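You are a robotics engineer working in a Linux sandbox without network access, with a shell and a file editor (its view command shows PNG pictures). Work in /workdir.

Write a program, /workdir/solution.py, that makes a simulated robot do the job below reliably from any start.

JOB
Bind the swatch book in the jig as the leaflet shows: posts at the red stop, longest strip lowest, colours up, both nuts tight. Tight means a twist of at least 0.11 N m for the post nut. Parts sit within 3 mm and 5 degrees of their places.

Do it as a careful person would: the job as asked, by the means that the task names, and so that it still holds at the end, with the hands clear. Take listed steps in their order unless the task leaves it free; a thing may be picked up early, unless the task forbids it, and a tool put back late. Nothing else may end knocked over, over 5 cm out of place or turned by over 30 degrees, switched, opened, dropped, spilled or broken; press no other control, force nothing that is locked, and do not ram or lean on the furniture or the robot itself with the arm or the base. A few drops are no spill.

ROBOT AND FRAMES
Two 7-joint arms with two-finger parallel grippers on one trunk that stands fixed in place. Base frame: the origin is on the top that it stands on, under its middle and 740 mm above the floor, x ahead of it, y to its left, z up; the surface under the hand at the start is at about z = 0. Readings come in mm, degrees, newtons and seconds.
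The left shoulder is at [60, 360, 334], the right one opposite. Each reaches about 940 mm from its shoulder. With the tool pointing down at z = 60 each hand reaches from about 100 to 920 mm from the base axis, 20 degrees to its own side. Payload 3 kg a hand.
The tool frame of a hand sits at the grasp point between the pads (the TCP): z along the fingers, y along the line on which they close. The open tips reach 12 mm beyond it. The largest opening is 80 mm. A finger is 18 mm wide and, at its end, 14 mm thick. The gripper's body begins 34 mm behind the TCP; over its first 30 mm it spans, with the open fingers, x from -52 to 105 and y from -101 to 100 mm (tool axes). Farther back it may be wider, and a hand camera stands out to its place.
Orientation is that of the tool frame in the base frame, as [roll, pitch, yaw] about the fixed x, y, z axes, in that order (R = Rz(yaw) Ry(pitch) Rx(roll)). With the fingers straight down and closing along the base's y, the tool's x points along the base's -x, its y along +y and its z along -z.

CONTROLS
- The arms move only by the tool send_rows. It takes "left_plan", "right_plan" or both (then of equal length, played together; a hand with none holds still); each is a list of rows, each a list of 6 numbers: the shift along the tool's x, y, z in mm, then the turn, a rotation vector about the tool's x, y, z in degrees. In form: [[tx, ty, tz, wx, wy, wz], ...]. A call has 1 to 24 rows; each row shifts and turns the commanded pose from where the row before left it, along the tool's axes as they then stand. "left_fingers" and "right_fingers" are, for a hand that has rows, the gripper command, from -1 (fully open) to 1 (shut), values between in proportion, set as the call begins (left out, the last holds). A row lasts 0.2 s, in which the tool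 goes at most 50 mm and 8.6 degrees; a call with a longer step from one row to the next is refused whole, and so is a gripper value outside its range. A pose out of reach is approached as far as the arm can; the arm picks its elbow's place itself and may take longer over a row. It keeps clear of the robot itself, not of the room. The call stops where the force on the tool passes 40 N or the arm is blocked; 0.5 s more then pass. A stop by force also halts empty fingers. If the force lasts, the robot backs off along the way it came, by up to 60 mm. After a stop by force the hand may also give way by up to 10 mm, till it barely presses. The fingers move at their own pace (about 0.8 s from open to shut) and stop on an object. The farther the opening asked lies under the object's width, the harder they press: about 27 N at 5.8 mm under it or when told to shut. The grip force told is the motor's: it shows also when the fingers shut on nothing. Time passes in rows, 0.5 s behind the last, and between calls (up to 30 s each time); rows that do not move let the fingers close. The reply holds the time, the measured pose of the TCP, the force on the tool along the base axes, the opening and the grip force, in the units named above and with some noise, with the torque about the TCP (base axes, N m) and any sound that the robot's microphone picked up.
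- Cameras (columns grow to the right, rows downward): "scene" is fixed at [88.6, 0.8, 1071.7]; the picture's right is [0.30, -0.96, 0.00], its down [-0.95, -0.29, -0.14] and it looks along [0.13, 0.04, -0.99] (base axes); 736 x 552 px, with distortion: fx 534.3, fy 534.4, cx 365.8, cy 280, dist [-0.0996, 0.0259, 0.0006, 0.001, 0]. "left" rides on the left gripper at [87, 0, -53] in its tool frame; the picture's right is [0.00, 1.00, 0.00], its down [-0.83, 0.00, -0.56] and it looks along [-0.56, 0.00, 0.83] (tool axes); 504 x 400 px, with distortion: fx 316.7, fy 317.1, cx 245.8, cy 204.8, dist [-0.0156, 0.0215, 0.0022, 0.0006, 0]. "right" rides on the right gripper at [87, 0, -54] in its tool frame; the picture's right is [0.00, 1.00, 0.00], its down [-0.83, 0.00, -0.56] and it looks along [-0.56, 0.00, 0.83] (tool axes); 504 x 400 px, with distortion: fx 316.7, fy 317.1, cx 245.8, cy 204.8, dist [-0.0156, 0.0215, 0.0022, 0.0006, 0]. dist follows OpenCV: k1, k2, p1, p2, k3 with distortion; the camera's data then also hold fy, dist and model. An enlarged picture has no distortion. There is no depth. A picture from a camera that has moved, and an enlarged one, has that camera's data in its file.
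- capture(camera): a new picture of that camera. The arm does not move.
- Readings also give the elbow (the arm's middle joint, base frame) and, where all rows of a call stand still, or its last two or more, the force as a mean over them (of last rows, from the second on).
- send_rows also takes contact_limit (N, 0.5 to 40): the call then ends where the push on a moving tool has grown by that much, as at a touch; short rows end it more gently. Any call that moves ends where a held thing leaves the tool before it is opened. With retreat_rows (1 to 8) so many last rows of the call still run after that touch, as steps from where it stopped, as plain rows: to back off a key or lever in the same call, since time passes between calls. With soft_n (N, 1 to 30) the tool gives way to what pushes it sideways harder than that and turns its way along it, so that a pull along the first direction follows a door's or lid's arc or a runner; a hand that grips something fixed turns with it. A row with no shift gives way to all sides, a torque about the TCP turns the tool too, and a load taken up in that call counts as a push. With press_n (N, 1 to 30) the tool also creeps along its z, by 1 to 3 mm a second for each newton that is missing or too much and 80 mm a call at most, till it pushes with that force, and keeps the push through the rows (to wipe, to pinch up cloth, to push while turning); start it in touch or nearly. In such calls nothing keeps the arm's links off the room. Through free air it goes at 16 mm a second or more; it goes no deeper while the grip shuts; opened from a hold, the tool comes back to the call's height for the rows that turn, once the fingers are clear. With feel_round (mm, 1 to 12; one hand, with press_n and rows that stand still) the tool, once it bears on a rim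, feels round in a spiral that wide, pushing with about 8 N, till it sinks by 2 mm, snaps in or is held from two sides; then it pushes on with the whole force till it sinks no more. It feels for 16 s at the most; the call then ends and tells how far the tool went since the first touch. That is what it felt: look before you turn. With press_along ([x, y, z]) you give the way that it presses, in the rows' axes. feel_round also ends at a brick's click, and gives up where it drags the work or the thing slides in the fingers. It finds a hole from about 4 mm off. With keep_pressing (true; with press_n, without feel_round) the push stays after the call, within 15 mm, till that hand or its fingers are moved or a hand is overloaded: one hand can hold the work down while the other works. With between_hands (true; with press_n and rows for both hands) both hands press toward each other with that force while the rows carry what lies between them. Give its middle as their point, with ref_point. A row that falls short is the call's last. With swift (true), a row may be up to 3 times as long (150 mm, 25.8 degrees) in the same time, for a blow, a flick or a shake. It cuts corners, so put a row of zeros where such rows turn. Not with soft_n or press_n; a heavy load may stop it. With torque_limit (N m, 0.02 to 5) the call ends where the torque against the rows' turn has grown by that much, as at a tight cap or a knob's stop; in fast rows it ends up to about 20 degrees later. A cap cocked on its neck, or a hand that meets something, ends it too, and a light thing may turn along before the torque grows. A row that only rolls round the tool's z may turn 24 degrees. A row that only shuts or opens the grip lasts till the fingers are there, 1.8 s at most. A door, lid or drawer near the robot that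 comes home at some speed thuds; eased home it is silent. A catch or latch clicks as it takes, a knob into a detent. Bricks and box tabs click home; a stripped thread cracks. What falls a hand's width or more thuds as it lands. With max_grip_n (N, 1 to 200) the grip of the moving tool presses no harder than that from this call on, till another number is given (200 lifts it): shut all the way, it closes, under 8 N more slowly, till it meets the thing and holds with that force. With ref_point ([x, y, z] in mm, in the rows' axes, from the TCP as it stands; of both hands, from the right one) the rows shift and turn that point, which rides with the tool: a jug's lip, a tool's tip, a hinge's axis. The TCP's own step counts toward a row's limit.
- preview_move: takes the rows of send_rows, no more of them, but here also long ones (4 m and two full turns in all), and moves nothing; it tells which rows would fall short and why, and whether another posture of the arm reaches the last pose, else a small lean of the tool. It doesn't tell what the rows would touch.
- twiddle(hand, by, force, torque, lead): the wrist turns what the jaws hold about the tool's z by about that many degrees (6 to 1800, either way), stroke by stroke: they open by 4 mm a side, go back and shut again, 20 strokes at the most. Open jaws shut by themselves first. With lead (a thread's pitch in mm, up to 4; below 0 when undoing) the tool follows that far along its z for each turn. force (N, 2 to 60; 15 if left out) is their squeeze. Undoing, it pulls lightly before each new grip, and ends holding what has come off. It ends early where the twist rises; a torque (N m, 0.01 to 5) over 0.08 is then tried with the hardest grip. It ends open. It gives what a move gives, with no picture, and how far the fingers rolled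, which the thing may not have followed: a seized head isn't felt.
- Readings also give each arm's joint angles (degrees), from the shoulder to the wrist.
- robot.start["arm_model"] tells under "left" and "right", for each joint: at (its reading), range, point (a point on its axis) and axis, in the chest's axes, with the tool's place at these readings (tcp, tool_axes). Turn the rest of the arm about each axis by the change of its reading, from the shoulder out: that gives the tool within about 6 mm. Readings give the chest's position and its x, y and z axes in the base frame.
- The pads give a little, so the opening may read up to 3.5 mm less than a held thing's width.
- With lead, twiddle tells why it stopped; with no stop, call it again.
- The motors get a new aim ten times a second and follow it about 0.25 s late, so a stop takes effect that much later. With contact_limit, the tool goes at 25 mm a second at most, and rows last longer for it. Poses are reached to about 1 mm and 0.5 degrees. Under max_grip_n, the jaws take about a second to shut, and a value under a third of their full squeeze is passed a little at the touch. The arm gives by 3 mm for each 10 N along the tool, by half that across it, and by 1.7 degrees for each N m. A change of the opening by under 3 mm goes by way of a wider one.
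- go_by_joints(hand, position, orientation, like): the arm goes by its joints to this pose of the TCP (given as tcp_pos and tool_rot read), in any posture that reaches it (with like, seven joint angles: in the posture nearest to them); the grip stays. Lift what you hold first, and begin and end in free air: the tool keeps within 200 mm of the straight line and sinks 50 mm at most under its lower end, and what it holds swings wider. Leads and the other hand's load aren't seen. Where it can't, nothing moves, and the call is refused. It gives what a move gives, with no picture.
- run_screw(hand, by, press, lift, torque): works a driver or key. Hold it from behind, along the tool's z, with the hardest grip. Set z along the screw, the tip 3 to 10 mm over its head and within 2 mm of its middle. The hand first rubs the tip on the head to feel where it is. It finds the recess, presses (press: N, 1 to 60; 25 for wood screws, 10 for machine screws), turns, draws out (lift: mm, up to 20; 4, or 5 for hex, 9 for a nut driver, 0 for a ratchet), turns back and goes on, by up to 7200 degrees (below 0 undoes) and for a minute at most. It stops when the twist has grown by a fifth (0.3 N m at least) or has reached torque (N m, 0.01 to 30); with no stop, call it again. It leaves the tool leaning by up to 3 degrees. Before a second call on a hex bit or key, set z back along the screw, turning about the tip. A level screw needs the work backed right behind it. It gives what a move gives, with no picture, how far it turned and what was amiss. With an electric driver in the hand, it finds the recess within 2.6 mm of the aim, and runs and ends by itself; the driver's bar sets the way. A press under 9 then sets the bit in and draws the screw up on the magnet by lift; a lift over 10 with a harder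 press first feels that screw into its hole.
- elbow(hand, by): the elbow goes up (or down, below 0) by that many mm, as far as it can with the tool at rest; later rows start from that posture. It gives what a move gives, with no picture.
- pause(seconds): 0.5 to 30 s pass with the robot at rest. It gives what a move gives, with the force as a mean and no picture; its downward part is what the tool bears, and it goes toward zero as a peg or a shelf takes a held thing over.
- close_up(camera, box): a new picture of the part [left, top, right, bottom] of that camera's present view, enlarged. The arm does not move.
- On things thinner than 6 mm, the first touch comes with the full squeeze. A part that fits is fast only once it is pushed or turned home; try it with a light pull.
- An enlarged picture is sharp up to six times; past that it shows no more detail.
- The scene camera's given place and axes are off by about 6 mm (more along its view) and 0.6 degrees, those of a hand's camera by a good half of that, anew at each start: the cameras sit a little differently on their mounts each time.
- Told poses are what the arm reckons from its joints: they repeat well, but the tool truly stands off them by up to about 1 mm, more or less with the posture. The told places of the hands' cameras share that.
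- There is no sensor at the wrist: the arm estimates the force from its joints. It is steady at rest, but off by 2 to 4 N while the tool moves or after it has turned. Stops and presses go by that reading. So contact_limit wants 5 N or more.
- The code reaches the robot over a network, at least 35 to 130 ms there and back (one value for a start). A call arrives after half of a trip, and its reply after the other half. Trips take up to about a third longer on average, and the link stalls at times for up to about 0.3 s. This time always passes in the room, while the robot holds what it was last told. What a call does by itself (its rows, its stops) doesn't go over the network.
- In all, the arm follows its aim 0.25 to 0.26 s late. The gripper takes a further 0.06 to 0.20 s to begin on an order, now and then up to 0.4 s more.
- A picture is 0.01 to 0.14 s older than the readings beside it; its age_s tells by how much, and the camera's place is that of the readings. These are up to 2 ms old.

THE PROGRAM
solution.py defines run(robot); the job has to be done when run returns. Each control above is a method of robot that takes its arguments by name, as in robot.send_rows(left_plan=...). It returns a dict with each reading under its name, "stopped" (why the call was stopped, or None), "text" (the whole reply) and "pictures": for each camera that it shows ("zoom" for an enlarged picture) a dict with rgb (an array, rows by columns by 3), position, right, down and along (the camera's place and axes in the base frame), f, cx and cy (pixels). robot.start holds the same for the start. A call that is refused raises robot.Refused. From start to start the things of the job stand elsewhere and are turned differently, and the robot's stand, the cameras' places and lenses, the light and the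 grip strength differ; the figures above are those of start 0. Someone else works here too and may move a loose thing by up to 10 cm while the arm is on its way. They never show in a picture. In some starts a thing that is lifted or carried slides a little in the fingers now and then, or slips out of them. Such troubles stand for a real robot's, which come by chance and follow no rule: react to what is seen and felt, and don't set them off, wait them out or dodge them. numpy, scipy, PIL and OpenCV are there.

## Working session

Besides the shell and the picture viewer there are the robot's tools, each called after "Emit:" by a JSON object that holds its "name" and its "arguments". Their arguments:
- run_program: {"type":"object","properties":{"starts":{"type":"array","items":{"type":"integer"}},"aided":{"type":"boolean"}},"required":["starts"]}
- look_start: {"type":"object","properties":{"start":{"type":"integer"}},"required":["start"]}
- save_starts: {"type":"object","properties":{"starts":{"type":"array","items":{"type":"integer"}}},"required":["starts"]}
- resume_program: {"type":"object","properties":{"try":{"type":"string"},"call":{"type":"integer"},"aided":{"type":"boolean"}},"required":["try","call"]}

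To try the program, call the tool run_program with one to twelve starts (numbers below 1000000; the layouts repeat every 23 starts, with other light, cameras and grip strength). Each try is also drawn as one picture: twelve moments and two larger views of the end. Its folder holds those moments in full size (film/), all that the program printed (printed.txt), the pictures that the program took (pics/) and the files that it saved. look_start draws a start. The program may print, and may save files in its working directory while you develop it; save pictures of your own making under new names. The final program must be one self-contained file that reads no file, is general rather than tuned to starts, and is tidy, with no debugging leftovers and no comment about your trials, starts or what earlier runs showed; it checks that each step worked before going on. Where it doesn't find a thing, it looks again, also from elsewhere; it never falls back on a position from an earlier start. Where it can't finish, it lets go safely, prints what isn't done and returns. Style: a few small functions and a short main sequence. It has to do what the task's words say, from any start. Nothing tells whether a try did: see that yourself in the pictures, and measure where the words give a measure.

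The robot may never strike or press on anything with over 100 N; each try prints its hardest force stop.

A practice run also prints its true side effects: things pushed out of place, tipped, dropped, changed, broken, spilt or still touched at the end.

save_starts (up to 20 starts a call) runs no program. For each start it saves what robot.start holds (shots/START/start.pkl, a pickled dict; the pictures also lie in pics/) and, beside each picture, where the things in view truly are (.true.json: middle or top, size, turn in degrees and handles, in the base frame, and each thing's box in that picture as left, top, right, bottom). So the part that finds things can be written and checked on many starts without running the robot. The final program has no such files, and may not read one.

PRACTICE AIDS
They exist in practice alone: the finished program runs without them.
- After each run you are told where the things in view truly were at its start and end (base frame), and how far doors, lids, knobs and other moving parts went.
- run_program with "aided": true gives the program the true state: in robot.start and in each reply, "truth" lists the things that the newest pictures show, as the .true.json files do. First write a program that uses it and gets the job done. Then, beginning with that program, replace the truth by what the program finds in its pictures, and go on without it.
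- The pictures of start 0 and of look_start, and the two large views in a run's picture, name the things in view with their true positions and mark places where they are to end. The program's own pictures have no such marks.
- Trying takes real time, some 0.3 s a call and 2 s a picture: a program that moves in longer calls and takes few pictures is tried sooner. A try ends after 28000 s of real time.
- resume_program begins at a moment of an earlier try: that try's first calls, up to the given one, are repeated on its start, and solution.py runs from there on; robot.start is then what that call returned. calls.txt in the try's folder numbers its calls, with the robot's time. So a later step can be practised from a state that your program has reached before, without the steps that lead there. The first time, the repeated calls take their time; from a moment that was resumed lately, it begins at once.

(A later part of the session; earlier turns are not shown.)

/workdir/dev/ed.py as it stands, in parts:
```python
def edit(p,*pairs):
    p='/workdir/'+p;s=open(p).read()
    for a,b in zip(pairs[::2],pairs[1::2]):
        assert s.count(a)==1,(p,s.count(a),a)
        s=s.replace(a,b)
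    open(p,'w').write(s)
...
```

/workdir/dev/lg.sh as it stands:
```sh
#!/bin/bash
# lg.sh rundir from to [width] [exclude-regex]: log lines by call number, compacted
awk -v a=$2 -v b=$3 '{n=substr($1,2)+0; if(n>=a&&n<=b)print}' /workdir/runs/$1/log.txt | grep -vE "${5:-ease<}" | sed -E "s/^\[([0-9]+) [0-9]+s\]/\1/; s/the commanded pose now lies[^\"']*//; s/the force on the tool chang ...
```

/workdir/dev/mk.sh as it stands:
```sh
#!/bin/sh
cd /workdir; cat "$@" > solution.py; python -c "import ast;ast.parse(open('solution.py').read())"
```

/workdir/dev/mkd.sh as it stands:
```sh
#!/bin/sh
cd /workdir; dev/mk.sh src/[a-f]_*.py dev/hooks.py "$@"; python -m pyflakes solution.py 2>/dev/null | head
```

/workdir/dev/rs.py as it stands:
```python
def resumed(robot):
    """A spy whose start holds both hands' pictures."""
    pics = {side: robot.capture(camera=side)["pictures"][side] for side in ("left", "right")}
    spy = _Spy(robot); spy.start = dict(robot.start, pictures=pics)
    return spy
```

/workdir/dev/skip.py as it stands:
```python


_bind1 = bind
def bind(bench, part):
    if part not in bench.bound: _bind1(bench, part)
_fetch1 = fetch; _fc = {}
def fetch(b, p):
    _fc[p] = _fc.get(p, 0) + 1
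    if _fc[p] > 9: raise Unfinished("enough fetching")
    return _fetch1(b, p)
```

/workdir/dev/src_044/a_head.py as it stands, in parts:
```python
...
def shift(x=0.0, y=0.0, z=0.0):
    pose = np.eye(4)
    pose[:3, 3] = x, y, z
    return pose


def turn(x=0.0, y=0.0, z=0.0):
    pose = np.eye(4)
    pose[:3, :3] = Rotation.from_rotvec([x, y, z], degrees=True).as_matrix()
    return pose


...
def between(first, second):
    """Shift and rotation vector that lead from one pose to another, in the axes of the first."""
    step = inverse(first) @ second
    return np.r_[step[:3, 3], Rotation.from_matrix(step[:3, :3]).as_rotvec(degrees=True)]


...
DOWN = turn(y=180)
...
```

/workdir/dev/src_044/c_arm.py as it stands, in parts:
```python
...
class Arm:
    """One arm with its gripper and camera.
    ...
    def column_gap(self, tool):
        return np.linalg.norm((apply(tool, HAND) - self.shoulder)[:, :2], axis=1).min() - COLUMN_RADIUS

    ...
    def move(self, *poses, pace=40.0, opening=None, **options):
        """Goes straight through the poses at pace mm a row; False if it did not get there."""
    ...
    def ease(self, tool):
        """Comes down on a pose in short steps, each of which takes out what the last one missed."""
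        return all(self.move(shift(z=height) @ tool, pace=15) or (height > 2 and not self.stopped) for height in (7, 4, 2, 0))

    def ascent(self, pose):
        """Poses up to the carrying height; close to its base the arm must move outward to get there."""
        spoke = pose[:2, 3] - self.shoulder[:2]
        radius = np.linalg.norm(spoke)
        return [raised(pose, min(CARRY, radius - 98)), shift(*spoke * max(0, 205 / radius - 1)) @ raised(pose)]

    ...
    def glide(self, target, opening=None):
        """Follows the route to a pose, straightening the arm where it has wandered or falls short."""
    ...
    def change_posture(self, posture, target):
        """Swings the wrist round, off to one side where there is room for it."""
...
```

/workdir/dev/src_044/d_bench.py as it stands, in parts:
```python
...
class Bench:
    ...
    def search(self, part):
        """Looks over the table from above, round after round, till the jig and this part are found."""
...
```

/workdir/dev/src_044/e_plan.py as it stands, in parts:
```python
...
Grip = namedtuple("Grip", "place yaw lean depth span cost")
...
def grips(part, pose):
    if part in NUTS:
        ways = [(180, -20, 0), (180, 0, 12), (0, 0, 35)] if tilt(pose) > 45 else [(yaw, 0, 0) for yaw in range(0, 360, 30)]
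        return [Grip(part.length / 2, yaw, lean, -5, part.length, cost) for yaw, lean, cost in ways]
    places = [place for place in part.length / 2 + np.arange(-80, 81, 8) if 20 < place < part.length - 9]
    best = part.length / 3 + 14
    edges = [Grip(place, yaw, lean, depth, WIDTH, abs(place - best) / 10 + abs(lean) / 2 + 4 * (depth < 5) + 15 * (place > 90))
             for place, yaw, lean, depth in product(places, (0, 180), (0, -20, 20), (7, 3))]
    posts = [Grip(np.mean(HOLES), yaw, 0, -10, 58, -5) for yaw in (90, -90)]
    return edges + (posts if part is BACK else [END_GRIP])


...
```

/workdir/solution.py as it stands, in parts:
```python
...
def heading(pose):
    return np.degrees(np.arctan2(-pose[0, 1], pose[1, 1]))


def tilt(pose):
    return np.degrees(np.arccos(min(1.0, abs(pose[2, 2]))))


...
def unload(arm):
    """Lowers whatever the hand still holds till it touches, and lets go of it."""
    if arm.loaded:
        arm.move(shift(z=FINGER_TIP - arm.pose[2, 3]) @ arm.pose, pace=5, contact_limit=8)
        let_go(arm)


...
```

```bash
cd /workdir && dev/lg.sh 044_start55 490 665 230 'find_jig|fit_part|find_part' | cut -c1-230 | awk 'NR<50 || NR>95'
```

```text
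490 FIT sight front cover view 490 [220.13 394.26 43.99 90.1 0.38] q 0.89 moved [1.08 1.5 1.06 0.38 -0.06 0.34]
490 FIT sight front cover view 490 [220.13 394.26 43.94 90.1 0.39] q 0.89 moved [1.08 1.51 1.01 0.39 -0.05 0.35]
490 >> bind front cover -> None
490 ===== first nut
490 >> choose first nut -> (8.1 left0 (11.7 60 0 -5 23.4 0))
491 glide<travel l [329.3 130.7 91.1] [-179.9 -0.2 -120.2] w 80.0 q [-47 -24 101 160 58 28 60] 
492 >> choose first nut -> (7.1 left0 (11.7 60 0 -5 23.4 0))
493 pick<fetch l [330.3 130.3 45.2] [-180.0 0.4 -120.2] w 35.6 q [-67 -29 123 155 72 25 50] 
495 ease<pick l [330.3 130.6 44.3] [-179.9 -0.2 -119.7] w 35.6 q [-67 -29 124 155 73 25 49] 
496 ease<pick l [330.0 130.4 41.7] [-179.9 -0.2 -120.3] w 35.6 q [-68 -29 124 155 74 25 48] 
497 ease<pick l [329.9 129.7 38.7] [-180.0 0.3 -119.7] w 35.6 q [-68 -30 125 155 74 25 49] 
498 ease<pick l [329.9 130.1 37.8] [-179.9 -0.2 -120.2] w 35.6 q [-69 -30 126 154 75 25 47] 
499 pick<fetch l [329.9 130.4 16.9] [-180.0 -0.1 -119.7] w 35.6 q [-73 -34 131 152 82 26 43] {cl8} 
500 fingers<pick l [329.9 130.4 16.9] [-180.0 -0.1 -119.7] w 23.0 q [-73 -34 131 152 82 26 43] 
501 pick<fetch l [330.2 130.1 46.9] [-180.0 -0.1 -119.7] w 23.0 q [-67 -28 123 156 72 25 50] 
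502 >> pick left0 first nut -> [0.2 -0.01 16.84 60.3 179.89]
503 lift<glide l [329.5 130.2 90.0] [179.5 0.1 -119.7] w 23.0 q [-48 -23 102 159 56 27 62] 
504 swing<straighten l [329.3 130.0 89.8] [179.6 0.1 -119.7] w 23.0 q [-47 -28 101 158 62 32 58] 
505 swing<straighten l [329.1 130.6 89.8] [179.7 0.1 -119.6] w 23.0 q [11 2 28 164 -3 15 103] 
506 swing<straighten l [329.2 130.5 90.0] [179.7 0.1 -119.6] w 23.0 q [11 2 28 164 -3 15 103] 
507 swing<straighten l [329.2 130.3 90.1] [179.7 0.1 -119.6] w 23.0 q [31 1 9 164 -1 15 102] 
508 glide<change_posture l [286.3 90.6 134.8] [180.0 -0.3 142.9] w 23.0 q [42 -9 9 165 4 24 10] 
509 swing<change_posture l [315.0 68.3 133.2] [-172.2 7.9 141.2] w 23.0 q [30 -4 23 163 32 14 -17] 
510 swing<change_posture l [341.9 78.4 127.2] [-172.2 16.2 141.7] w 23.0 q [34 0 21 160 61 4 -46] 
511 swing<change_posture l [343.3 114.0 116.6] [-177.1 18.7 142.6] w 23.0 q [5 4 51 158 91 -6 -74] 
512 swing<change_posture l [300.9 152.6 111.3] [177.7 12.6 142.6] w 23.0 q [-12 10 71 156 119 -18 -102] 
513 swing<change_posture l [219.4 167.2 125.2] [-180.0 0.1 141.2] w 23.0 q [-25 15 85 154 147 -28 -129] 
514 glide<travel l [303.2 268.5 104.2] [179.8 0.0 -85.0] w 23.0 q [-21 11 48 151 159 -23 -40] 
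515 glide<travel l [265.3 367.8 89.5] [-179.8 -0.3 -0.2] w 23.0 q [-45 6 49 160 163 -16 20] 
516 FIT note_book view 516 [220.32 350.07 19.01 89.81 0.01] q 0.63 moved [0.89 1.12 0.01 -0. -0.01 0.06]
516 FIT note_book view 516 [219.81 350.34 19.08 89.84 0.01] q 0.80 moved [0.27 0.51 0.07 -0. -0. 0.03]
516 >> look_at_book left1 first nut -> [0.15 -0.05 16.75 60.3 179.9 ]
517 ease<screw_on l [219.3 422.2 79.6] [179.8 0.3 0.7] w 23.0 q [-66 4 51 166 164 -12 1] 
518 ease<screw_on l [220.0 421.5 75.3] [179.8 -0.2 -0.1] w 23.0 q [-62 5 49 166 161 -11 6] 
519 ease<screw_on l [220.2 422.5 74.3] [-179.7 -0.4 -0.1] w 23.0 q [-59 5 48 166 159 -11 9] 
520 ease<screw_on l [219.8 422.8 71.3] [179.9 0.2 0.5] w 23.0 q [-57 6 46 166 156 -11 12] 
521 screw_on<deliver l [219.7 421.6 66.0] [-179.8 0.1 -0.1] w 23.0 q [-48 6 40 167 151 -9 21] {cl5.5} ["stopped in row 8 (left hand): LIMIT; "] STOP
523 turn_tight<screw_on l [219.9 421.7 65.9] [-179.8 -0.1 34.8] w 36.1 q [-40 6 29 166 159 -9 45] {'by': 15 'force': 15 'torque': 0.16 'lead': 1.0} ['fingers rolled: 15.0' 'strokes: 1'] 
524 turn_tight<screw_on l [219.8 421.3 61.7] [-179.9 0.1 65.2] w 36.1 q [-32 7 18 165 164 -8 66] 
525 turn_tight<screw_on l [219.8 422.2 63.0] [179.8 0.2 29.7] w 36.3 q [-43 7 32 166 155 -9 44] {'by': 75 'force': 15 'torque': 0.16 'lead': 1.0} ['fingers rolled: 75.0' 'strokes: 2'] 
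526 turn_tight<screw_on l [219.3 421.8 62.5] [179.9 0.1 60.0] w 36.3 q [-35 7 22 165 163 -8 63] 
527 turn_tight<screw_on l [219.6 421.8 62.1] [-179.7 0.2 34.5] w 36.3 q [-38 7 28 166 154 -8 51] {'by': 75 'force': 15 'torque': 0.16 'lead': 1.0} ['fingers rolled: 75.0' 'strokes: 2'] 
528 turn_tight<screw_on l [220.0 421.8 62.5] [180.0 -0.1 65.1] w 36.3 q [-32 7 19 165 164 -8 68] 
529 turn_tight<screw_on l [220.8 422.1 61.8] [-180.0 -0.1 29.5] w 36.6 q [-40 7 31 167 152 -8 48] {'by': 75 'force': 15 'torque': 0.16 'lead': 1.0} ['fingers rolled: 75.0' 'strokes: 2'] 
530 turn_tight<screw_on l [219.8 421.1 62.5] [180.0 0.0 59.7] w 36.6 q [-34 7 22 166 162 -8 65] 
531 turn_tight<screw_on l [220.5 421.7 62.2] [-179.7 0.0 34.7] w 36.6 q [-38 7 29 166 153 -8 52] {'by': 75 'force': 15 'torque': 0.16 'lead': 1.0} ['fingers rolled: 75.0' 'strokes: 2'] 
532 turn_tight<screw_on l [220.0 421.6 62.5] [179.9 0.2 64.9] w 36.6 q [-35 7 21 165 163 -8 67] 
533 turn_tight<screw_on l [220.3 421.7 62.8] [-179.9 0.0 29.8] w 36.6 q [-41 7 32 167 152 -8 48] {'by': 75 'force': 15 'torque': 0.16 'lead': 1.0} ['fingers rolled: 75.0' 'strokes: 2'] 
534 turn_tight<screw_on l [219.9 422.1 61.8] [-179.9 0.2 59.9] w 36.6 q [-35 8 22 165 161 -8 66] 
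581 turn_tight<screw_on l [219.6 422.8 64.8] [-179.8 -0.5 29.5] w 37.0 q [-45 6 37 168 150 -8 51] {'by': 75 'force': 15 'torque': 0.16 'lead': 1.0} ['fingers rolled: 75.0' 'strokes: 2'] 
582 turn_tight<screw_on l [219.5 421.3 62.4] [-179.7 0.0 59.2] w 37.0 q [-36 7 26 166 157 -8 71] 
583 turn_tight<screw_on l [219.6 420.8 63.4] [-179.7 0.2 47.1] w 36.1 q [-40 7 31 166 155 -9 63] {'by': 75 'force': 15 'torque': 0.16 'lead': 1.0} ['fingers rolled: 2.0' 'strokes: 2' 'stopped: the twist at the wrist rose to the to
583 >> turn_tight left1 first nut -> 2192.0
583 >> screw_on left1 first nut -> True
584 fingers<let_go l [219.6 420.8 63.4] [-179.7 0.2 47.1] w 46.0 q [-40 7 31 166 155 -9 63] 
585 lift<let_go l [251.6 433.8 90.1] [-179.6 0.3 47.1] w 46.0 q [-60 6 45 160 164 -17 47] 
586 lift<deliver l [251.6 433.7 89.9] [-179.7 0.3 47.6] w 80.0 q [-60 6 45 160 165 -17 47] 
587 >> bind first nut -> None
587 ===== second nut
587 >> choose second nut -> (20.0 left1 (11.7 30 0 -5 23.4 0))
588 glide<change_posture l [304.8 276.2 108.3] [-179.7 0.3 -86.0] w 80.0 q [-49 22 81 156 130 -30 -8] 
589 glide<change_posture l [218.8 166.3 124.2] [179.6 0.1 141.3] w 80.0 q [-26 23 91 157 132 -33 -112] 
590 swing<change_posture l [324.6 88.9 97.9] [-174.3 14.5 141.7] w 80.0 q [13 7 44 161 64 -4 -48] 
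591 swing<change_posture l [285.5 90.7 135.0] [179.9 0.0 142.9] w 80.0 q [48 -9 2 165 0 24 13] 
592 glide<travel l [443.7 117.7 90.3] [-179.9 -0.3 -150.2] w 80.0 q [39 13 -6 146 4 22 59] 
593 >> choose second nut -> (15.6 left0 (11.7 0 0 -5 23.4 0))
594 glide<travel l [421.5 165.8 89.6] [179.9 0.2 -179.4] w 80.0 q [32 8 -3 154 1 18 28] 
595 >> choose second nut -> (15.3 left0 (11.7 0 0 -5 23.4 0))
596 pick<fetch l [420.9 166.5 44.9] [179.9 0.0 179.8] w 35.2 q [31 16 -2 153 2 11 26] 
598 ease<pick l [421.3 165.5 45.3] [179.8 0.0 179.8] w 35.2 q [31 16 -2 153 2 11 26] 
599 ease<pick l [421.5 165.7 42.1] [-179.7 -0.2 -179.6] w 35.2 q [30 17 -1 152 4 10 26] 
600 ease<pick l [421.3 165.4 40.0] [179.8 0.0 179.8] w 35.2 q [31 18 -2 152 2 10 26] 
601 ease<pick l [420.4 167.0 37.7] [179.8 0.0 179.8] w 35.2 q [31 18 -2 152 2 10 26] 
602 pick<fetch l [421.9 165.2 18.2] [-179.8 0.1 179.9] w 35.2 q [30 22 -1 151 3 7 26] {cl8} 
603 fingers<pick l [421.9 165.3 18.4] [-179.8 0.1 -179.6] w 23.0 q [30 22 -1 151 3 7 26] 
604 pick<fetch l [421.3 165.8 48.1] [-179.8 0.1 -179.6] w 23.0 q [30 16 -2 153 3 11 26] 
605 >> pick left0 second nut -> [0.85 -0.06 17.03 0.4 179.78]
606 glide<change_posture l [285.8 91.2 134.3] [179.9 0.1 27.0] w 23.0 q [42 -9 8 165 4 24 -106] 
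607 glide<change_posture l [286.0 91.0 134.3] [179.9 0.1 27.1] w 23.0 q [42 -9 8 165 4 24 -105] 
608 swing<change_posture l [300.3 61.7 134.8] [173.2 -6.3 29.4] w 23.0 q [54 -5 -5 164 -21 15 -82] 
609 swing<change_posture l [294.5 34.3 131.5] [165.7 -7.7 30.8] w 23.0 q [49 -1 -2 162 -47 6 -57] 
610 swing<change_posture l [268.8 25.7 122.3] [161.5 -4.4 29.8] w 23.0 q [80 2 -35 160 -72 -2 -32] 
611 swing<change_posture l [236.7 45.1 112.8] [162.3 0.4 27.7] w 23.0 q [97 6 -54 158 -98 -11 -8] 
612 swing<change_posture l [216.9 95.5 110.2] [169.2 3.2 27.2] w 23.0 q [110 10 -68 156 -124 -19 18] 
613 swing<change_posture l [222.7 169.2 125.6] [180.0 0.0 28.6] w 23.0 q [125 15 -85 154 -148 -28 39] 
614 glide<travel l [260.0 319.7 90.1] [-179.9 -0.1 30.2] w 23.0 q [74 9 -73 162 -150 -18 2] 
615 FIT note_book view 615 [220. 348.82 19. 89.83 0. ] q 0.93 moved [-1.53 -0.19 -0. 0. -0. -0. ]
615 FIT note_book view 615 [220.01 348.77 18.98 89.83 0. ] q 0.90 moved [-0.04 -0.01 -0.02 0. -0. -0. ]
615 >> look_at_book left-1 second nut -> [1.3 -0.3 16.94 0.4 179.79]
616 ease<screw_on l [227.3 357.4 81.4] [-179.7 0.3 30.4] w 23.0 q [57 4 -63 166 -163 -13 7] ["SHORT: row 5 (row 5: the arm would meet the robot's body; short by 13.0 mm and 0.0 degrees)"] 
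617 ease<screw_on l [226.7 358.7 81.2] [-179.7 0.3 30.4] w 23.0 q [56 4 -64 166 -163 -12 7] ["SHORT: row 1 (row 1: the arm would meet the robot's body; short by 13.0 mm and 0.0 degrees)"] 
618 ease<screw_on l [226.8 358.6 81.2] [-179.7 0.3 30.4] w 23.0 q [56 4 -64 166 -163 -13 7] [ "stopped in row 1 (left hand): the arm was blocked (arm near the robot's body); the commanded pose is now the measured one"] STOP
618 >> screw_on left-1 second nut -> False
618 >> free_spot left-1 second nut -> [300. 460. 0. 180. 0.]
619 glide<travel l [299.5 459.9 25.0] [-179.5 0.1 0.5] w 23.0 q [-14 22 -20 152 -138 -10 -73] [] 
620 set_down<deliver l [298.8 459.6 18.0] [-180.0 0.3 0.5] w 23.0 q [-18 23 -17 151 -138 -9 -74] {cl8} [] 
621 fingers<let_go l [298.7 459.6 18.0] [180.0 0.3 0.0] w 46.0 q [-18 23 -16 151 -138 -9 -74] [] 
622 lift<let_go l [298.8 460.1 90.1] [-180.0 0.5 0.1] w 46.0 q [16 14 -46 151 -153 -22 -54] [] 
622 >> set_down left-1 second nut -> None
623 lift<deliver l [298.9 460.1 90.0] [-180.0 0.6 0.1] w 79.8 q [16 14 -46 151 -153 -22 -54] [] 
624 >> choose second nut -> (13.3 left-1 (11.7 180 0 -5 23.4 0))
625 glide<travel l [299.7 459.5 89.8] [179.9 0.1 0.1] w 79.8 q [15 14 -45 151 -153 -21 -55] [] 
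626 >> choose second nut -> (13.3 left-1 (11.7 180 0 -5 23.4 0))
627 pick<fetch l [298.7 458.4 45.6] [-179.5 0.0 0.1] w 35.6 q [-3 19 -30 153 -140 -14 -71] [] 
629 ease<pick l [300.2 459.1 45.0] [179.9 0.0 0.2] w 35.6 q [-4 19 -29 152 -140 -14 -71] [] 
630 ease<pick l [299.7 459.4 41.6] [179.9 0.0 -0.3] w 35.6 q [-6 20 -27 152 -139 -14 -73] [] 
631 ease<pick l [299.1 460.0 39.7] [179.9 0.0 -0.3] w 35.6 q [-7 20 -26 152 -139 -13 -73] [] 
632 ease<pick l [301.3 459.2 38.0] [179.9 0.0 0.3] w 35.6 q [-8 20 -26 152 -138 -13 -73] [] 
633 pick<fetch l [300.0 459.1 18.2] [179.9 0.0 0.2] w 35.6 q [-18 23 -16 152 -136 -9 -77] {cl8} [] 
634 fingers<pick l [300.0 459.1 18.1] [179.9 0.0 0.2] w 23.0 q [-18 23 -16 152 -136 -9 -77] [] 
635 pick<fetch l [299.3 458.4 48.0] [179.9 0.0 0.3] w 23.0 q [-3 19 -31 152 -140 -15 -71] [] 
636 >> pick left-1 second nut -> [0.02 -0.03 17.31 -179.8 179.89]
637 glide<travel l [259.5 319.1 89.2] [-180.0 -0.1 29.5] w 22.8 q [73 9 -72 162 -150 -17 1] [] 
638 FIT note_book view 638 [219.83 348.67 19. 89.84 0. ] q 0.90 moved [-0.1 0.18 0. -0. -0. 0. ]
638 FIT note_book view 638 [219.8 348.67 18.99 89.84 0. ] q 0.90 moved [-0. 0.02 -0.01 0. -0. 0. ]
638 >> look_at_book left-1 second nut -> [0.2 -0.14 17.23 -179.8 179.89]
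639 ease<screw_on l [244.1 338.4 85.8] [179.9 -0.1 29.9] w 22.8 q [67 6 -69 164 -157 -14 6] ["SHORT: row 4 (row 4: the arm would meet the robot's body; short by 9.0 mm and 0.0 degrees)"  "stopped in row 4 (left hand): the arm was 
639 >> screw_on left-1 second nut -> False
639 >> free_spot left-1 second nut -> [300. 240. 0. -0. 0.]
640 glide<travel l [300.0 239.5 25.7] [179.7 -0.2 0.4] w 22.8 q [37 22 -23 152 -130 -11 -34] [] 
641 set_down<deliver l [299.8 240.2 18.4] [179.7 -0.1 -0.2] w 22.8 q [32 23 -19 152 -130 -10 -35] {cl8} [] 
642 fingers<let_go l [299.7 240.2 18.3] [179.7 -0.1 -0.2] w 45.8 q [32 23 -18 152 -130 -10 -35] [] 
643 lift<let_go l [299.6 240.3 89.7] [179.9 0.1 0.0] w 45.8 q [68 16 -51 151 -147 -23 -13] [] 
643 >> set_down left-1 second nut -> None
644 lift<deliver l [299.7 240.3 89.7] [-180.0 0.1 0.0] w 79.8 q [68 16 -51 151 -147 -23 -13] [] 
645 >> choose second nut -> (12.4 left-1 (11.7 150 0 -5 23.4 0))
646 glide<travel l [298.5 239.7 90.3] [179.9 -0.1 -30.2] w 79.8 q [62 14 -42 150 -154 -22 -35] [] 
647 >> choose second nut -> (12.1 left-1 (11.7 150 0 -5 23.4 0))
648 pick<fetch l [298.4 240.3 45.4] [-179.9 0.0 -29.7] w 35.9 q [45 20 -29 151 -141 -15 -49] [] 
650 ease<pick l [299.3 240.0 44.2] [179.9 0.0 -30.1] w 35.9 q [44 20 -28 150 -141 -15 -50] [] 
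651 ease<pick l [299.4 240.0 42.3] [179.9 -0.1 -30.1] w 35.9 q [43 20 -27 150 -141 -14 -51] [] 
652 ease<pick l [299.4 240.3 40.3] [180.0 -0.1 -30.1] w 35.9 q [42 20 -26 150 -140 -14 -51] [] 
653 ease<pick l [299.4 240.1 37.5] [180.0 -0.1 -30.1] w 35.9 q [41 21 -25 150 -140 -14 -52] [] 
654 pick<fetch l [299.4 239.7 17.4] [-179.7 0.1 -29.8] w 35.9 q [34 24 -18 150 -137 -10 -55] {cl8} [] 
655 fingers<pick l [299.3 239.7 17.4] [-179.7 0.1 -29.8] w 23.0 q [34 24 -18 150 -137 -10 -55] [] 
656 pick<fetch l [298.8 239.8 48.4] [-179.7 0.1 -29.8] w 23.0 q [48 20 -31 150 -142 -16 -49] [] 
657 >> pick left-1 second nut -> [-0.16 0.1 16.43 150.2 179.67]
658 glide<travel l [261.6 318.4 89.4] [-179.8 0.2 30.0] w 23.0 q [72 10 -71 162 -149 -18 1] [] 
659 FIT note_book view 659 [219.83 348.44 19. 89.84 0. ] q 0.90 moved [-0.22 -0.02 -0. 0. -0. -0. ]
659 FIT note_book view 659 [219.8 348.44 18.98 89.84 0. ] q 0.90 moved [-0. 0.03 -0.02 0. 0. 0. ]
659 >> look_at_book left-1 second nut -> [-0.06 0. 16.44 150.2 179.67]
660 ease<screw_on l [235.1 350.1 82.5] [-179.9 0.1 29.9] w 23.0 q [60 5 -66 166 -159 -13 4] ["SHORT: row 5 (row 5: the arm would meet the robot's body; short by 13.0 mm and 0.0 degrees)"  "stopped in row 5 (left hand): the arm was
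660 >> screw_on left-1 second nut -> False
660 >> free_spot left-1 second nut -> [300. 240. 0. 90. 0.]
661 glide<travel l [299.6 240.0 24.9] [-179.8 -0.1 60.1] w 23.0 q [44 23 -32 156 -114 -13 8] [] 
662 set_down<deliver l [300.9 240.2 17.4] [-179.9 0.3 60.0] w 23.0 q [35 22 -25 156 -112 -10 4] {cl8} [] 
663 fingers<let_go l [301.4 240.4 17.4] [-179.9 0.3 60.1] w 45.5 q [35 22 -25 156 -112 -10 4] [] 
664 lift<let_go l [300.3 240.4 89.6] [-179.9 0.2 60.2] w 46.0 q [79 20 -64 153 -134 -25 33] [] 
664 >> set_down left-1 second nut -> None
665 lift<deliver l [300.4 240.4 89.6] [-179.9 0.2 60.2] w 80.0 q [79 20 -64 153 -134 -25 33] [] 
```

```bash
cd /workdir && cat dev/rs.py; grep -n "^\[615 " runs/044_start55/log.txt | head -2; sed -n 610,620p runs/044_start55/calls.txt; ls dev/*.py; grep -l preview dev/*.py
```

```text
def resumed(robot):
    """A spy whose start holds both hands' pictures."""
    pics = {side: robot.capture(camera=side)["pictures"][side] for side in ("left", "right")}
    spy = _Spy(robot); spy.start = dict(robot.start, pictures=pics)
    return spy
926:[615 1437s]   FIT fit_part view 615 [ 260.99  320.65   73.16 -150.2     0.21] q 0.79 moved [-0.45 -0.24  0.09 -0.01 -0.   -0.  ]
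927:[615 1437s]   FIT note_book view 615 [220.   348.82  19.    89.83   0.  ] q 0.93 moved [-1.53 -0.19 -0.    0.   -0.   -0.  ]
610 1430.0 s go_by_joints
611 1431.5 s go_by_joints
612 1432.9 s go_by_joints
613 1434.2 s go_by_joints
614 1436.7 s send_rows
615 1436.8 s close_up
616 1438.9 s send_rows
617 1439.7 s send_rows
618 1440.5 s send_rows
619 1443.5 s send_rows
620 1444.9 s send_rows
dev/am.py
dev/base0.py
dev/cal.py
dev/col.py
dev/ed.py
dev/fin.py
dev/geo.py
dev/hooks.py
dev/jig.py
dev/kin.py
dev/lay.py
dev/lib.py
dev/ov.py
dev/res.py
dev/rs.py
dev/show.py
dev/skip.py
dev/sm.py
dev/stop1.py
dev/t1.py
dev/t10.py
dev/t11.py
dev/t12.py
dev/t13.py
dev/t14.py
dev/t15.py
dev/t16.py
dev/t17.py
dev/t18.py
dev/t19.py
dev/t2.py
dev/t20.py
dev/t21.py
dev/t22.py
dev/t23.py
dev/t24.py
dev/t25.py
dev/t26.py
dev/t3.py
dev/t4.py
dev/t5.py
dev/t6.py
dev/t7.py
dev/t8.py
dev/t9.py
dev/tri.py
dev/x1.py
dev/x2.py
dev/x3.py
dev/x4.py
dev/x5.py
dev/x6.py
dev/x7.py
dev/x8.py
dev/hooks.py
dev/x6.py
dev/x7.py
```

```bash
cd /workdir && cat > dev/x9.py <<'E'


def pv(robot, arm, *poses, steps):
    path = [arm.pose]
    for pose, count in zip(poses, steps):
        start, way = path[-1], between(path[-1], pose)
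        path += [start @ shift(*s[:3]) @ turn(*s[3:]) for s in np.linspace(way / count, way, count)]
    r = robot.preview_move(left_plan=[between(*p).tolist() for p in zip(path, path[1:])])
    return r, path


def run(robot):
    import re
    robot = resumed(robot)
    arm = Arm(robot, "left")
    first = True
    for posture in (-1, 1):
        for yaw in (-60, -30, 0, 30, 60):
            rot = turn(z=yaw + 180) @ DOWN
            at = shift(262, 369, 90) @ rot
            while arm.posture != posture:
                arm.change_posture(0 if arm.posture else posture, at)
            ok = arm.glide(at)
            out = []
            for z in (80, 75, 71, 67, 62):
                r, path = pv(robot, arm, shift(250, 369, z) @ rot, shift(206, 369, z) @ rot, steps=(1, 22))
                if first: print(r["text"]); first = False
                m = re.search(r"row (\d+)", r["text"])
                out.append((z, round(path[int(m.group(1))][0, 3]) if m else None, "body" in r["text"], re.findall(r"joint [\d ]+", r["text"])[:1]))
            print(posture, yaw, ok, arm.joints.round(), round(arm.column_gap(shift(220, 369, 70) @ rot)), out)
E
dev/mkd.sh dev/rs.py dev/x9.py
```

```text
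(no output)
```

Emit:
{"name": "resume_program", "arguments": {"try": "044_start55", "call": 615}}

```text
start 55: the program ran to its end; ended at 1491 s after 74 calls; force stops 0; side effects: book nut1 is still touched; picture: runs/045_start55/film.png
truly, at the start (base frame, mm): back cover middle [353.0, 261.0, 28.0], turned -60.0 degrees; colour strip middle [182.0, -58.0, 12.0], turned 11.0 degrees; colour strip middle [181.0, 735.0, 12.0], turned 3.0 degrees; colour strip middle [220.0, 575.0, 14.0], turned 0.0 degrees; colour strip middle [216.0, 644.0, 14.0], turned -2.0 degrees; colour strip middle [216.0, 131.0, 14.0], turned -2.0 degrees; colour strip middle [220.0, 50.0, 14.0], turned 0.0 degrees; colour strip middle [220.0, 500.0, 14.0], turned 0.0 degrees; front cover middle [83.0, 243.0, 2.0], turned 6.0 degrees; post nut middle [330.0, 130.0, 12.0], turned 137.0 degrees; post nut middle [444.0, 116.0, 12.0], turned 131.0 degrees; green ink can middle [585.0, 20.0, 46.0], turned -87.0 degrees; orange ink can middle [595.0, -115.0, 46.0], turned -80.0 degrees; keeper bar middle [285.0, -160.0, 15.0], turned 0.0 degrees; leaflet middle [562.0, 361.0, 133.0], turned -90.0 degrees
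truly, at the end (base frame, mm): back cover middle [221.0, 349.0, 35.0], turned -90.0 degrees; colour strip middle [220.0, 354.0, 22.0], turned -90.0 degrees; colour strip middle [221.0, 360.0, 24.0], turned -89.0 degrees; colour strip middle [221.0, 365.0, 27.0], turned -89.0 degrees; colour strip middle [221.0, 371.0, 30.0], turned -89.0 degrees; colour strip middle [221.0, 376.0, 33.0], turned -89.0 degrees; colour strip middle [221.0, 382.0, 36.0], turned -89.0 degrees; colour strip middle [221.0, 387.0, 39.0], turned -89.0 degrees; front cover middle [221.0, 393.0, 42.0], turned -89.0 degrees; post nut middle [221.0, 421.0, 55.0], turned -133.0 degrees; post nut middle [263.0, 368.0, 83.0], turned 7.0 degrees; leaflet middle [562.0, 361.0, 133.0], turned -90.0 degrees; rubber wheel middle [353.0, -641.0, 22.0], turned -90.0 degrees; brush wheel middle [353.0, -561.0, 22.0], turned -90.0 degrees; leaflet middle [554.0, -440.0, 133.0], turned -90.0 degrees
left hand would fall short: row 1 (row 1: the arm would meet the robot's body; short by 7.0 mm and 0.0 degrees; no clear posture reaches the last pose from here)
-1 -60 True [  40.    6.  -48.  160. -164.  -16.  -83.] -30 [(80, 250, True, []), (75, 250, True, []), (71, 250, True, []), (67, 250, True, []), (62, 250, True, [])]
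-1 -30 True [  48.    7.  -58.  161. -160.  -17.  -60.] 6 [(80, None, False, []), (75, None, False, []), (71, None, False, []), (67, None, False, []), (62, None, False, [])]
-1 0 True [  57.    8.  -69.  162. -154.  -17.  -36.] 3 [(80, None, False, []), (75, None, False, []), (71, None, False, []), (67, None, False, []), (62, None, False, [])]
-1 30 True [  66.   11.  -82.  164. -142.  -18.  -22.] 7 [(80, None, False, []), (75, None, False, []), (71, None, False, []), (67, None, False, []), (62, None, False, [])]
-1 60 True [  71.   15.  -89.  166. -131.  -20.   -5.] -23 [(80, None, False, []), (75, None, False, []), (71, None, False, []), (67, None, False, []), (62, None, False, [])]
1 -60 True [-51.   6.  56. 161. 160. -16. -36.] -30 [(80, 250, True, []), (75, 250, True, []), (71, 250, True, []), (67, 250, True, []), (62, 250, True, [])]
1 -30 True [-46.   6.  49. 160. 165. -16. -13.] 6 [(80, None, False, []), (75, None, False, []), (71, None, False, []), (67, None, False, []), (62, None, False, [])]
1 0 True [-46.   6.  50. 161. 163. -16.  20.] 3 [(80, None, False, []), (75, None, False, []), (71, None, False, []), (67, None, False, []), (62, None, False, [])]
1 30 True [-51.   6.  55. 161. 163. -16.  50.] 7 [(80, None, False, []), (75, None, False, []), (71, None, False, []), (67, None, False, []), (62, None, False, [])]
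1 60 True [-45.   6.  48. 160. 165. -16.  78.] -23 [(80, None, False, []), (75, None, False, []), (71, None, False, []), (67, None, False, []), (62, None, False, [])]
```

```bash
cd /workdir && cat > dev/x9.py <<'E'


def run(robot):
    robot = resumed(robot)
    arm = Arm(robot, "left")
    for posture in (-1, 1):
        for yaw in (30, 0, -30):
            rot = turn(z=yaw + 180) @ DOWN
            at = shift(262, 369, 90) @ rot
            while arm.posture != posture:
                arm.change_posture(0 if arm.posture else posture, at)
            for z, pace in ((80, 15), (80, 4), (74, 15), (74, 4)):
                arm.glide(at)
                arm.move(shift(255, 369, z) @ rot, pace=10)
                ok = arm.move(shift(214, 369, z) @ rot, pace=pace)
                print(posture, yaw, z, pace, ok, arm.pose[:3, 3].round(), arm.joints.round(), arm.stopped)
                arm.move(shift(255, 369, z) @ rot, pace=10)
E
dev/mkd.sh dev/rs.py dev/x9.py
```

```text
(no output)
```

Emit:
{"name": "resume_program", "arguments": {"try": "044_start55", "call": 615}}

```text
start 55: the program ran to its end; ended at 1617 s after 112 calls; force stops 0; side effects: book nut1 is still touched; picture: runs/046_start55/film.png
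truly, at the start (base frame, mm): back cover middle [353.0, 261.0, 28.0], turned -60.0 degrees; colour strip middle [182.0, -58.0, 12.0], turned 11.0 degrees; colour strip middle [181.0, 735.0, 12.0], turned 3.0 degrees; colour strip middle [220.0, 575.0, 14.0], turned 0.0 degrees; colour strip middle [216.0, 644.0, 14.0], turned -2.0 degrees; colour strip middle [216.0, 131.0, 14.0], turned -2.0 degrees; colour strip middle [220.0, 50.0, 14.0], turned 0.0 degrees; colour strip middle [220.0, 500.0, 14.0], turned 0.0 degrees; front cover middle [83.0, 243.0, 2.0], turned 6.0 degrees; post nut middle [330.0, 130.0, 12.0], turned 137.0 degrees; post nut middle [444.0, 116.0, 12.0], turned 131.0 degrees; green ink can middle [585.0, 20.0, 46.0], turned -87.0 degrees; orange ink can middle [595.0, -115.0, 46.0], turned -80.0 degrees; keeper bar middle [285.0, -160.0, 15.0], turned 0.0 degrees; leaflet middle [562.0, 361.0, 133.0], turned -90.0 degrees
truly, at the end (base frame, mm): back cover middle [221.0, 349.0, 35.0], turned -90.0 degrees; colour strip middle [220.0, 354.0, 22.0], turned -90.0 degrees; colour strip middle [221.0, 360.0, 24.0], turned -89.0 degrees; colour strip middle [221.0, 365.0, 27.0], turned -89.0 degrees; colour strip middle [221.0, 371.0, 30.0], turned -89.0 degrees; colour strip middle [221.0, 376.0, 33.0], turned -89.0 degrees; colour strip middle [221.0, 382.0, 36.0], turned -89.0 degrees; colour strip middle [221.0, 387.0, 39.0], turned -89.0 degrees; front cover middle [221.0, 393.0, 42.0], turned -89.0 degrees; post nut middle [221.0, 421.0, 55.0], turned -133.0 degrees; post nut middle [255.0, 368.0, 67.0], turned -82.0 degrees; leaflet middle [562.0, 361.0, 133.0], turned -90.0 degrees; rubber wheel middle [353.0, -641.0, 22.0], turned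 -90.0 degrees; brush wheel middle [353.0, -561.0, 22.0], turned -90.0 degrees; leaflet middle [554.0, -440.0, 133.0], turned -90.0 degrees
-1 30 80 15 False [233. 369.  80.] [  49.    5.  -62.  166. -158.  -12.   -5.] stopped in row 3 (left hand): the arm was blocked (arm near the robot's body); the commanded pose is now the measured one
-1 30 80 4 False [233. 368.  80.] [  50.    5.  -63.  166. -158.  -12.   -4.] None
-1 30 74 15 False [227. 369.  74.] [  51.    6.  -67.  169. -149.  -10.  -18.] None
-1 30 74 4 True [216. 369.  73.] [  42.    4.  -57.  169. -158.  -10.   -6.] None
-1 0 80 15 False [231. 369.  80.] [  49.    5.  -62.  166. -159.  -12.  -33.] None
-1 0 80 4 False [233. 370.  80.] [  48.    5.  -61.  166. -158.  -12.  -34.] None
-1 0 74 15 True [214. 368.  74.] [  38.    4.  -49.  168. -165.  -10.  -25.] None
-1 0 74 4 False [220. 369.  74.] [  44.    4.  -57.  168. -159.  -10.  -34.] stopped in row 11 (left hand): the arm was blocked (arm near the robot's body); the commanded pose is now the measured one
-1 -30 80 15 False [227. 369.  79.] [  44.    4.  -54.  166. -165.  -12.  -55.] None
-1 -30 80 4 False [228. 369.  80.] [  46.    4.  -55.  166. -165.  -12.  -55.] None
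-1 -30 74 15 True [214. 369.  74.] [  40.    4.  -53.  169. -161.  -10.  -62.] None
-1 -30 74 4 False [218. 368.  74.] [  42.    4.  -54.  168. -160.  -10.  -62.] stopped in row 11 (left hand): the arm was blocked (arm near the robot's body); the commanded pose is now the measured one
1 30 80 15 False [226. 369.  80.] [-52.   4.  56. 167. 165. -12.  49.] None
1 30 80 4 False [228. 369.  80.] [-52.   4.  56. 166. 165. -12.  49.] None
1 30 74 15 False [221. 369.  74.] [-54.   5.  62. 168. 156. -10.  62.] None
1 30 74 4 False [220. 369.  74.] [-53.   4.  62. 169. 156. -10.  62.] stopped in row 11 (left hand): the arm was blocked (arm near the robot's body); the commanded pose is now the measured one
1 0 80 15 False [228. 370.  80.] [-58.   4.  64. 167. 161. -12.  24.] None
1 0 80 4 False [231. 369.  80.] [-56.   5.  63. 166. 160. -12.  26.] None
1 0 74 15 True [215. 369.  73.] [-47.   4.  54. 169. 160. -10.  26.] None
1 0 74 4 True [214. 369.  74.] [-48.   4.  54. 169. 162. -10.  24.] None
1 -30 80 15 False [232. 369.  80.] [-59.   6.  66. 166. 156. -13.  -0.] None
1 -30 80 4 False [225. 369.  79.] [-54.   4.  59. 167. 164. -12.  -9.] None
1 -30 74 15 True [214. 370.  74.] [-52.   4.  58. 169. 160. -10.  -5.] None
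1 -30 74 4 False [219. 369.  75.] [-51.   4.  57. 168. 159. -10.  -3.] stopped in row 11 (left hand): the arm was blocked (arm near the robot's body); the commanded pose is now the measured one
```

```bash
cd /workdir && python - <<'E'
import sys;sys.path.insert(0,'dev')
from ed import *
edit('src/c_arm.py','''        return all(self.move(shift(z=height) @ tool, pace=15) or (height > 2 and not self.stopped) for height in (7, 4, 2, 0))
''','''        headroom = self.ascent(tool)[0][2, 3] - tool[2, 3]
        return all(self.move(shift(z=min(height, headroom)) @ tool, pace=15) or (height > 2 and not self.stopped)
                   for height in (7, 4, 2, 0))
''','radius - 98','radius - 91')
edit('src/e_plan.py','return [Grip(part.length / 2, yaw, lean, -5, part.length, cost)','return [Grip(part.length / 2, yaw, lean, -5 if tilt(pose) > 45 else -2, part.length, cost)')
E
dev/xr.sh 10 dev/skip.py; cat >> solution.py <<'E'


_run0 = _run
def _run(robot):
    arm = Arm(robot, "left")
    arm.move(shift(320, 250, 90) @ turn(z=heading(arm.pose)) @ DOWN); unload(arm)
    pics = {side: robot.capture(camera=side)["pictures"][side] for side in ("left", "right")}
    robot.start = dict(robot.start, **{k: v for k, v in robot.pause(seconds=0.5).items() if k.startswith("left")})
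    _run0(robot)
E
sed -n 1,200p dev/hooks.py | grep -n "_run\|def run"
```

```text
27:                dbg('  ', '<'.join(w for w in who if w not in ('move', '_run', 'run', 'g', '<genexpr>', '<module>')), h[0], r[h + '_tcp_pos'], r[h + '_tool_rot'], 'F', r[h + '_ft_force'], 'w', r[h + '_gripper_width'], 'q', [round(q) for q in r[h + '_joint angles']], {a: b for a, b in k.items() if not a.endswith(('plan', 'fingers')) and a not in ('hand', 'position', 'orientation', 'like')} or '', extra or '', 'STOP' if r.get('stopped') else '')
76:_run = run
77:def run(robot):
79:    try: _run(_Spy(robot))
```

Emit:
{"name": "resume_program", "arguments": {"try": "044_start55", "call": 615}}

```text
start 55: the program ran to its end; ended at 2002 s after 181 calls; force stops 0; side effects: none; picture: runs/047_start55/film.png
truly, at the start (base frame, mm): back cover middle [353.0, 261.0, 28.0], turned -60.0 degrees; colour strip middle [182.0, -58.0, 12.0], turned 11.0 degrees; colour strip middle [181.0, 735.0, 12.0], turned 3.0 degrees; colour strip middle [220.0, 575.0, 14.0], turned 0.0 degrees; colour strip middle [216.0, 644.0, 14.0], turned -2.0 degrees; colour strip middle [216.0, 131.0, 14.0], turned -2.0 degrees; colour strip middle [220.0, 50.0, 14.0], turned 0.0 degrees; colour strip middle [220.0, 500.0, 14.0], turned 0.0 degrees; front cover middle [83.0, 243.0, 2.0], turned 6.0 degrees; post nut middle [330.0, 130.0, 12.0], turned 137.0 degrees; post nut middle [444.0, 116.0, 12.0], turned 131.0 degrees; green ink can middle [585.0, 20.0, 46.0], turned -87.0 degrees; orange ink can middle [595.0, -115.0, 46.0], turned -80.0 degrees; keeper bar middle [285.0, -160.0, 15.0], turned 0.0 degrees; leaflet middle [562.0, 361.0, 133.0], turned -90.0 degrees
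truly, at the end (base frame, mm): back cover middle [221.0, 349.0, 35.0], turned -90.0 degrees; colour strip middle [220.0, 354.0, 22.0], turned -90.0 degrees; colour strip middle [221.0, 360.0, 24.0], turned -89.0 degrees; colour strip middle [221.0, 365.0, 27.0], turned -89.0 degrees; colour strip middle [221.0, 371.0, 30.0], turned -89.0 degrees; colour strip middle [221.0, 376.0, 33.0], turned -89.0 degrees; colour strip middle [221.0, 382.0, 36.0], turned -89.0 degrees; colour strip middle [221.0, 387.0, 39.0], turned -89.0 degrees; front cover middle [221.0, 393.0, 42.0], turned -89.0 degrees; post nut middle [221.0, 421.0, 55.0], turned -133.0 degrees; post nut middle [320.0, 251.0, 12.0], turned -22.0 degrees; rubber wheel middle [353.0, -641.0, 22.0], turned -90.0 degrees; brush wheel middle [353.0, -561.0, 22.0], turned -90.0 degrees; leaflet middle [554.0, -440.0, 133.0], turned -90.0 degrees
Stopped at: second nut (enough fetching). Not done: second nut, tightening the nuts.
```

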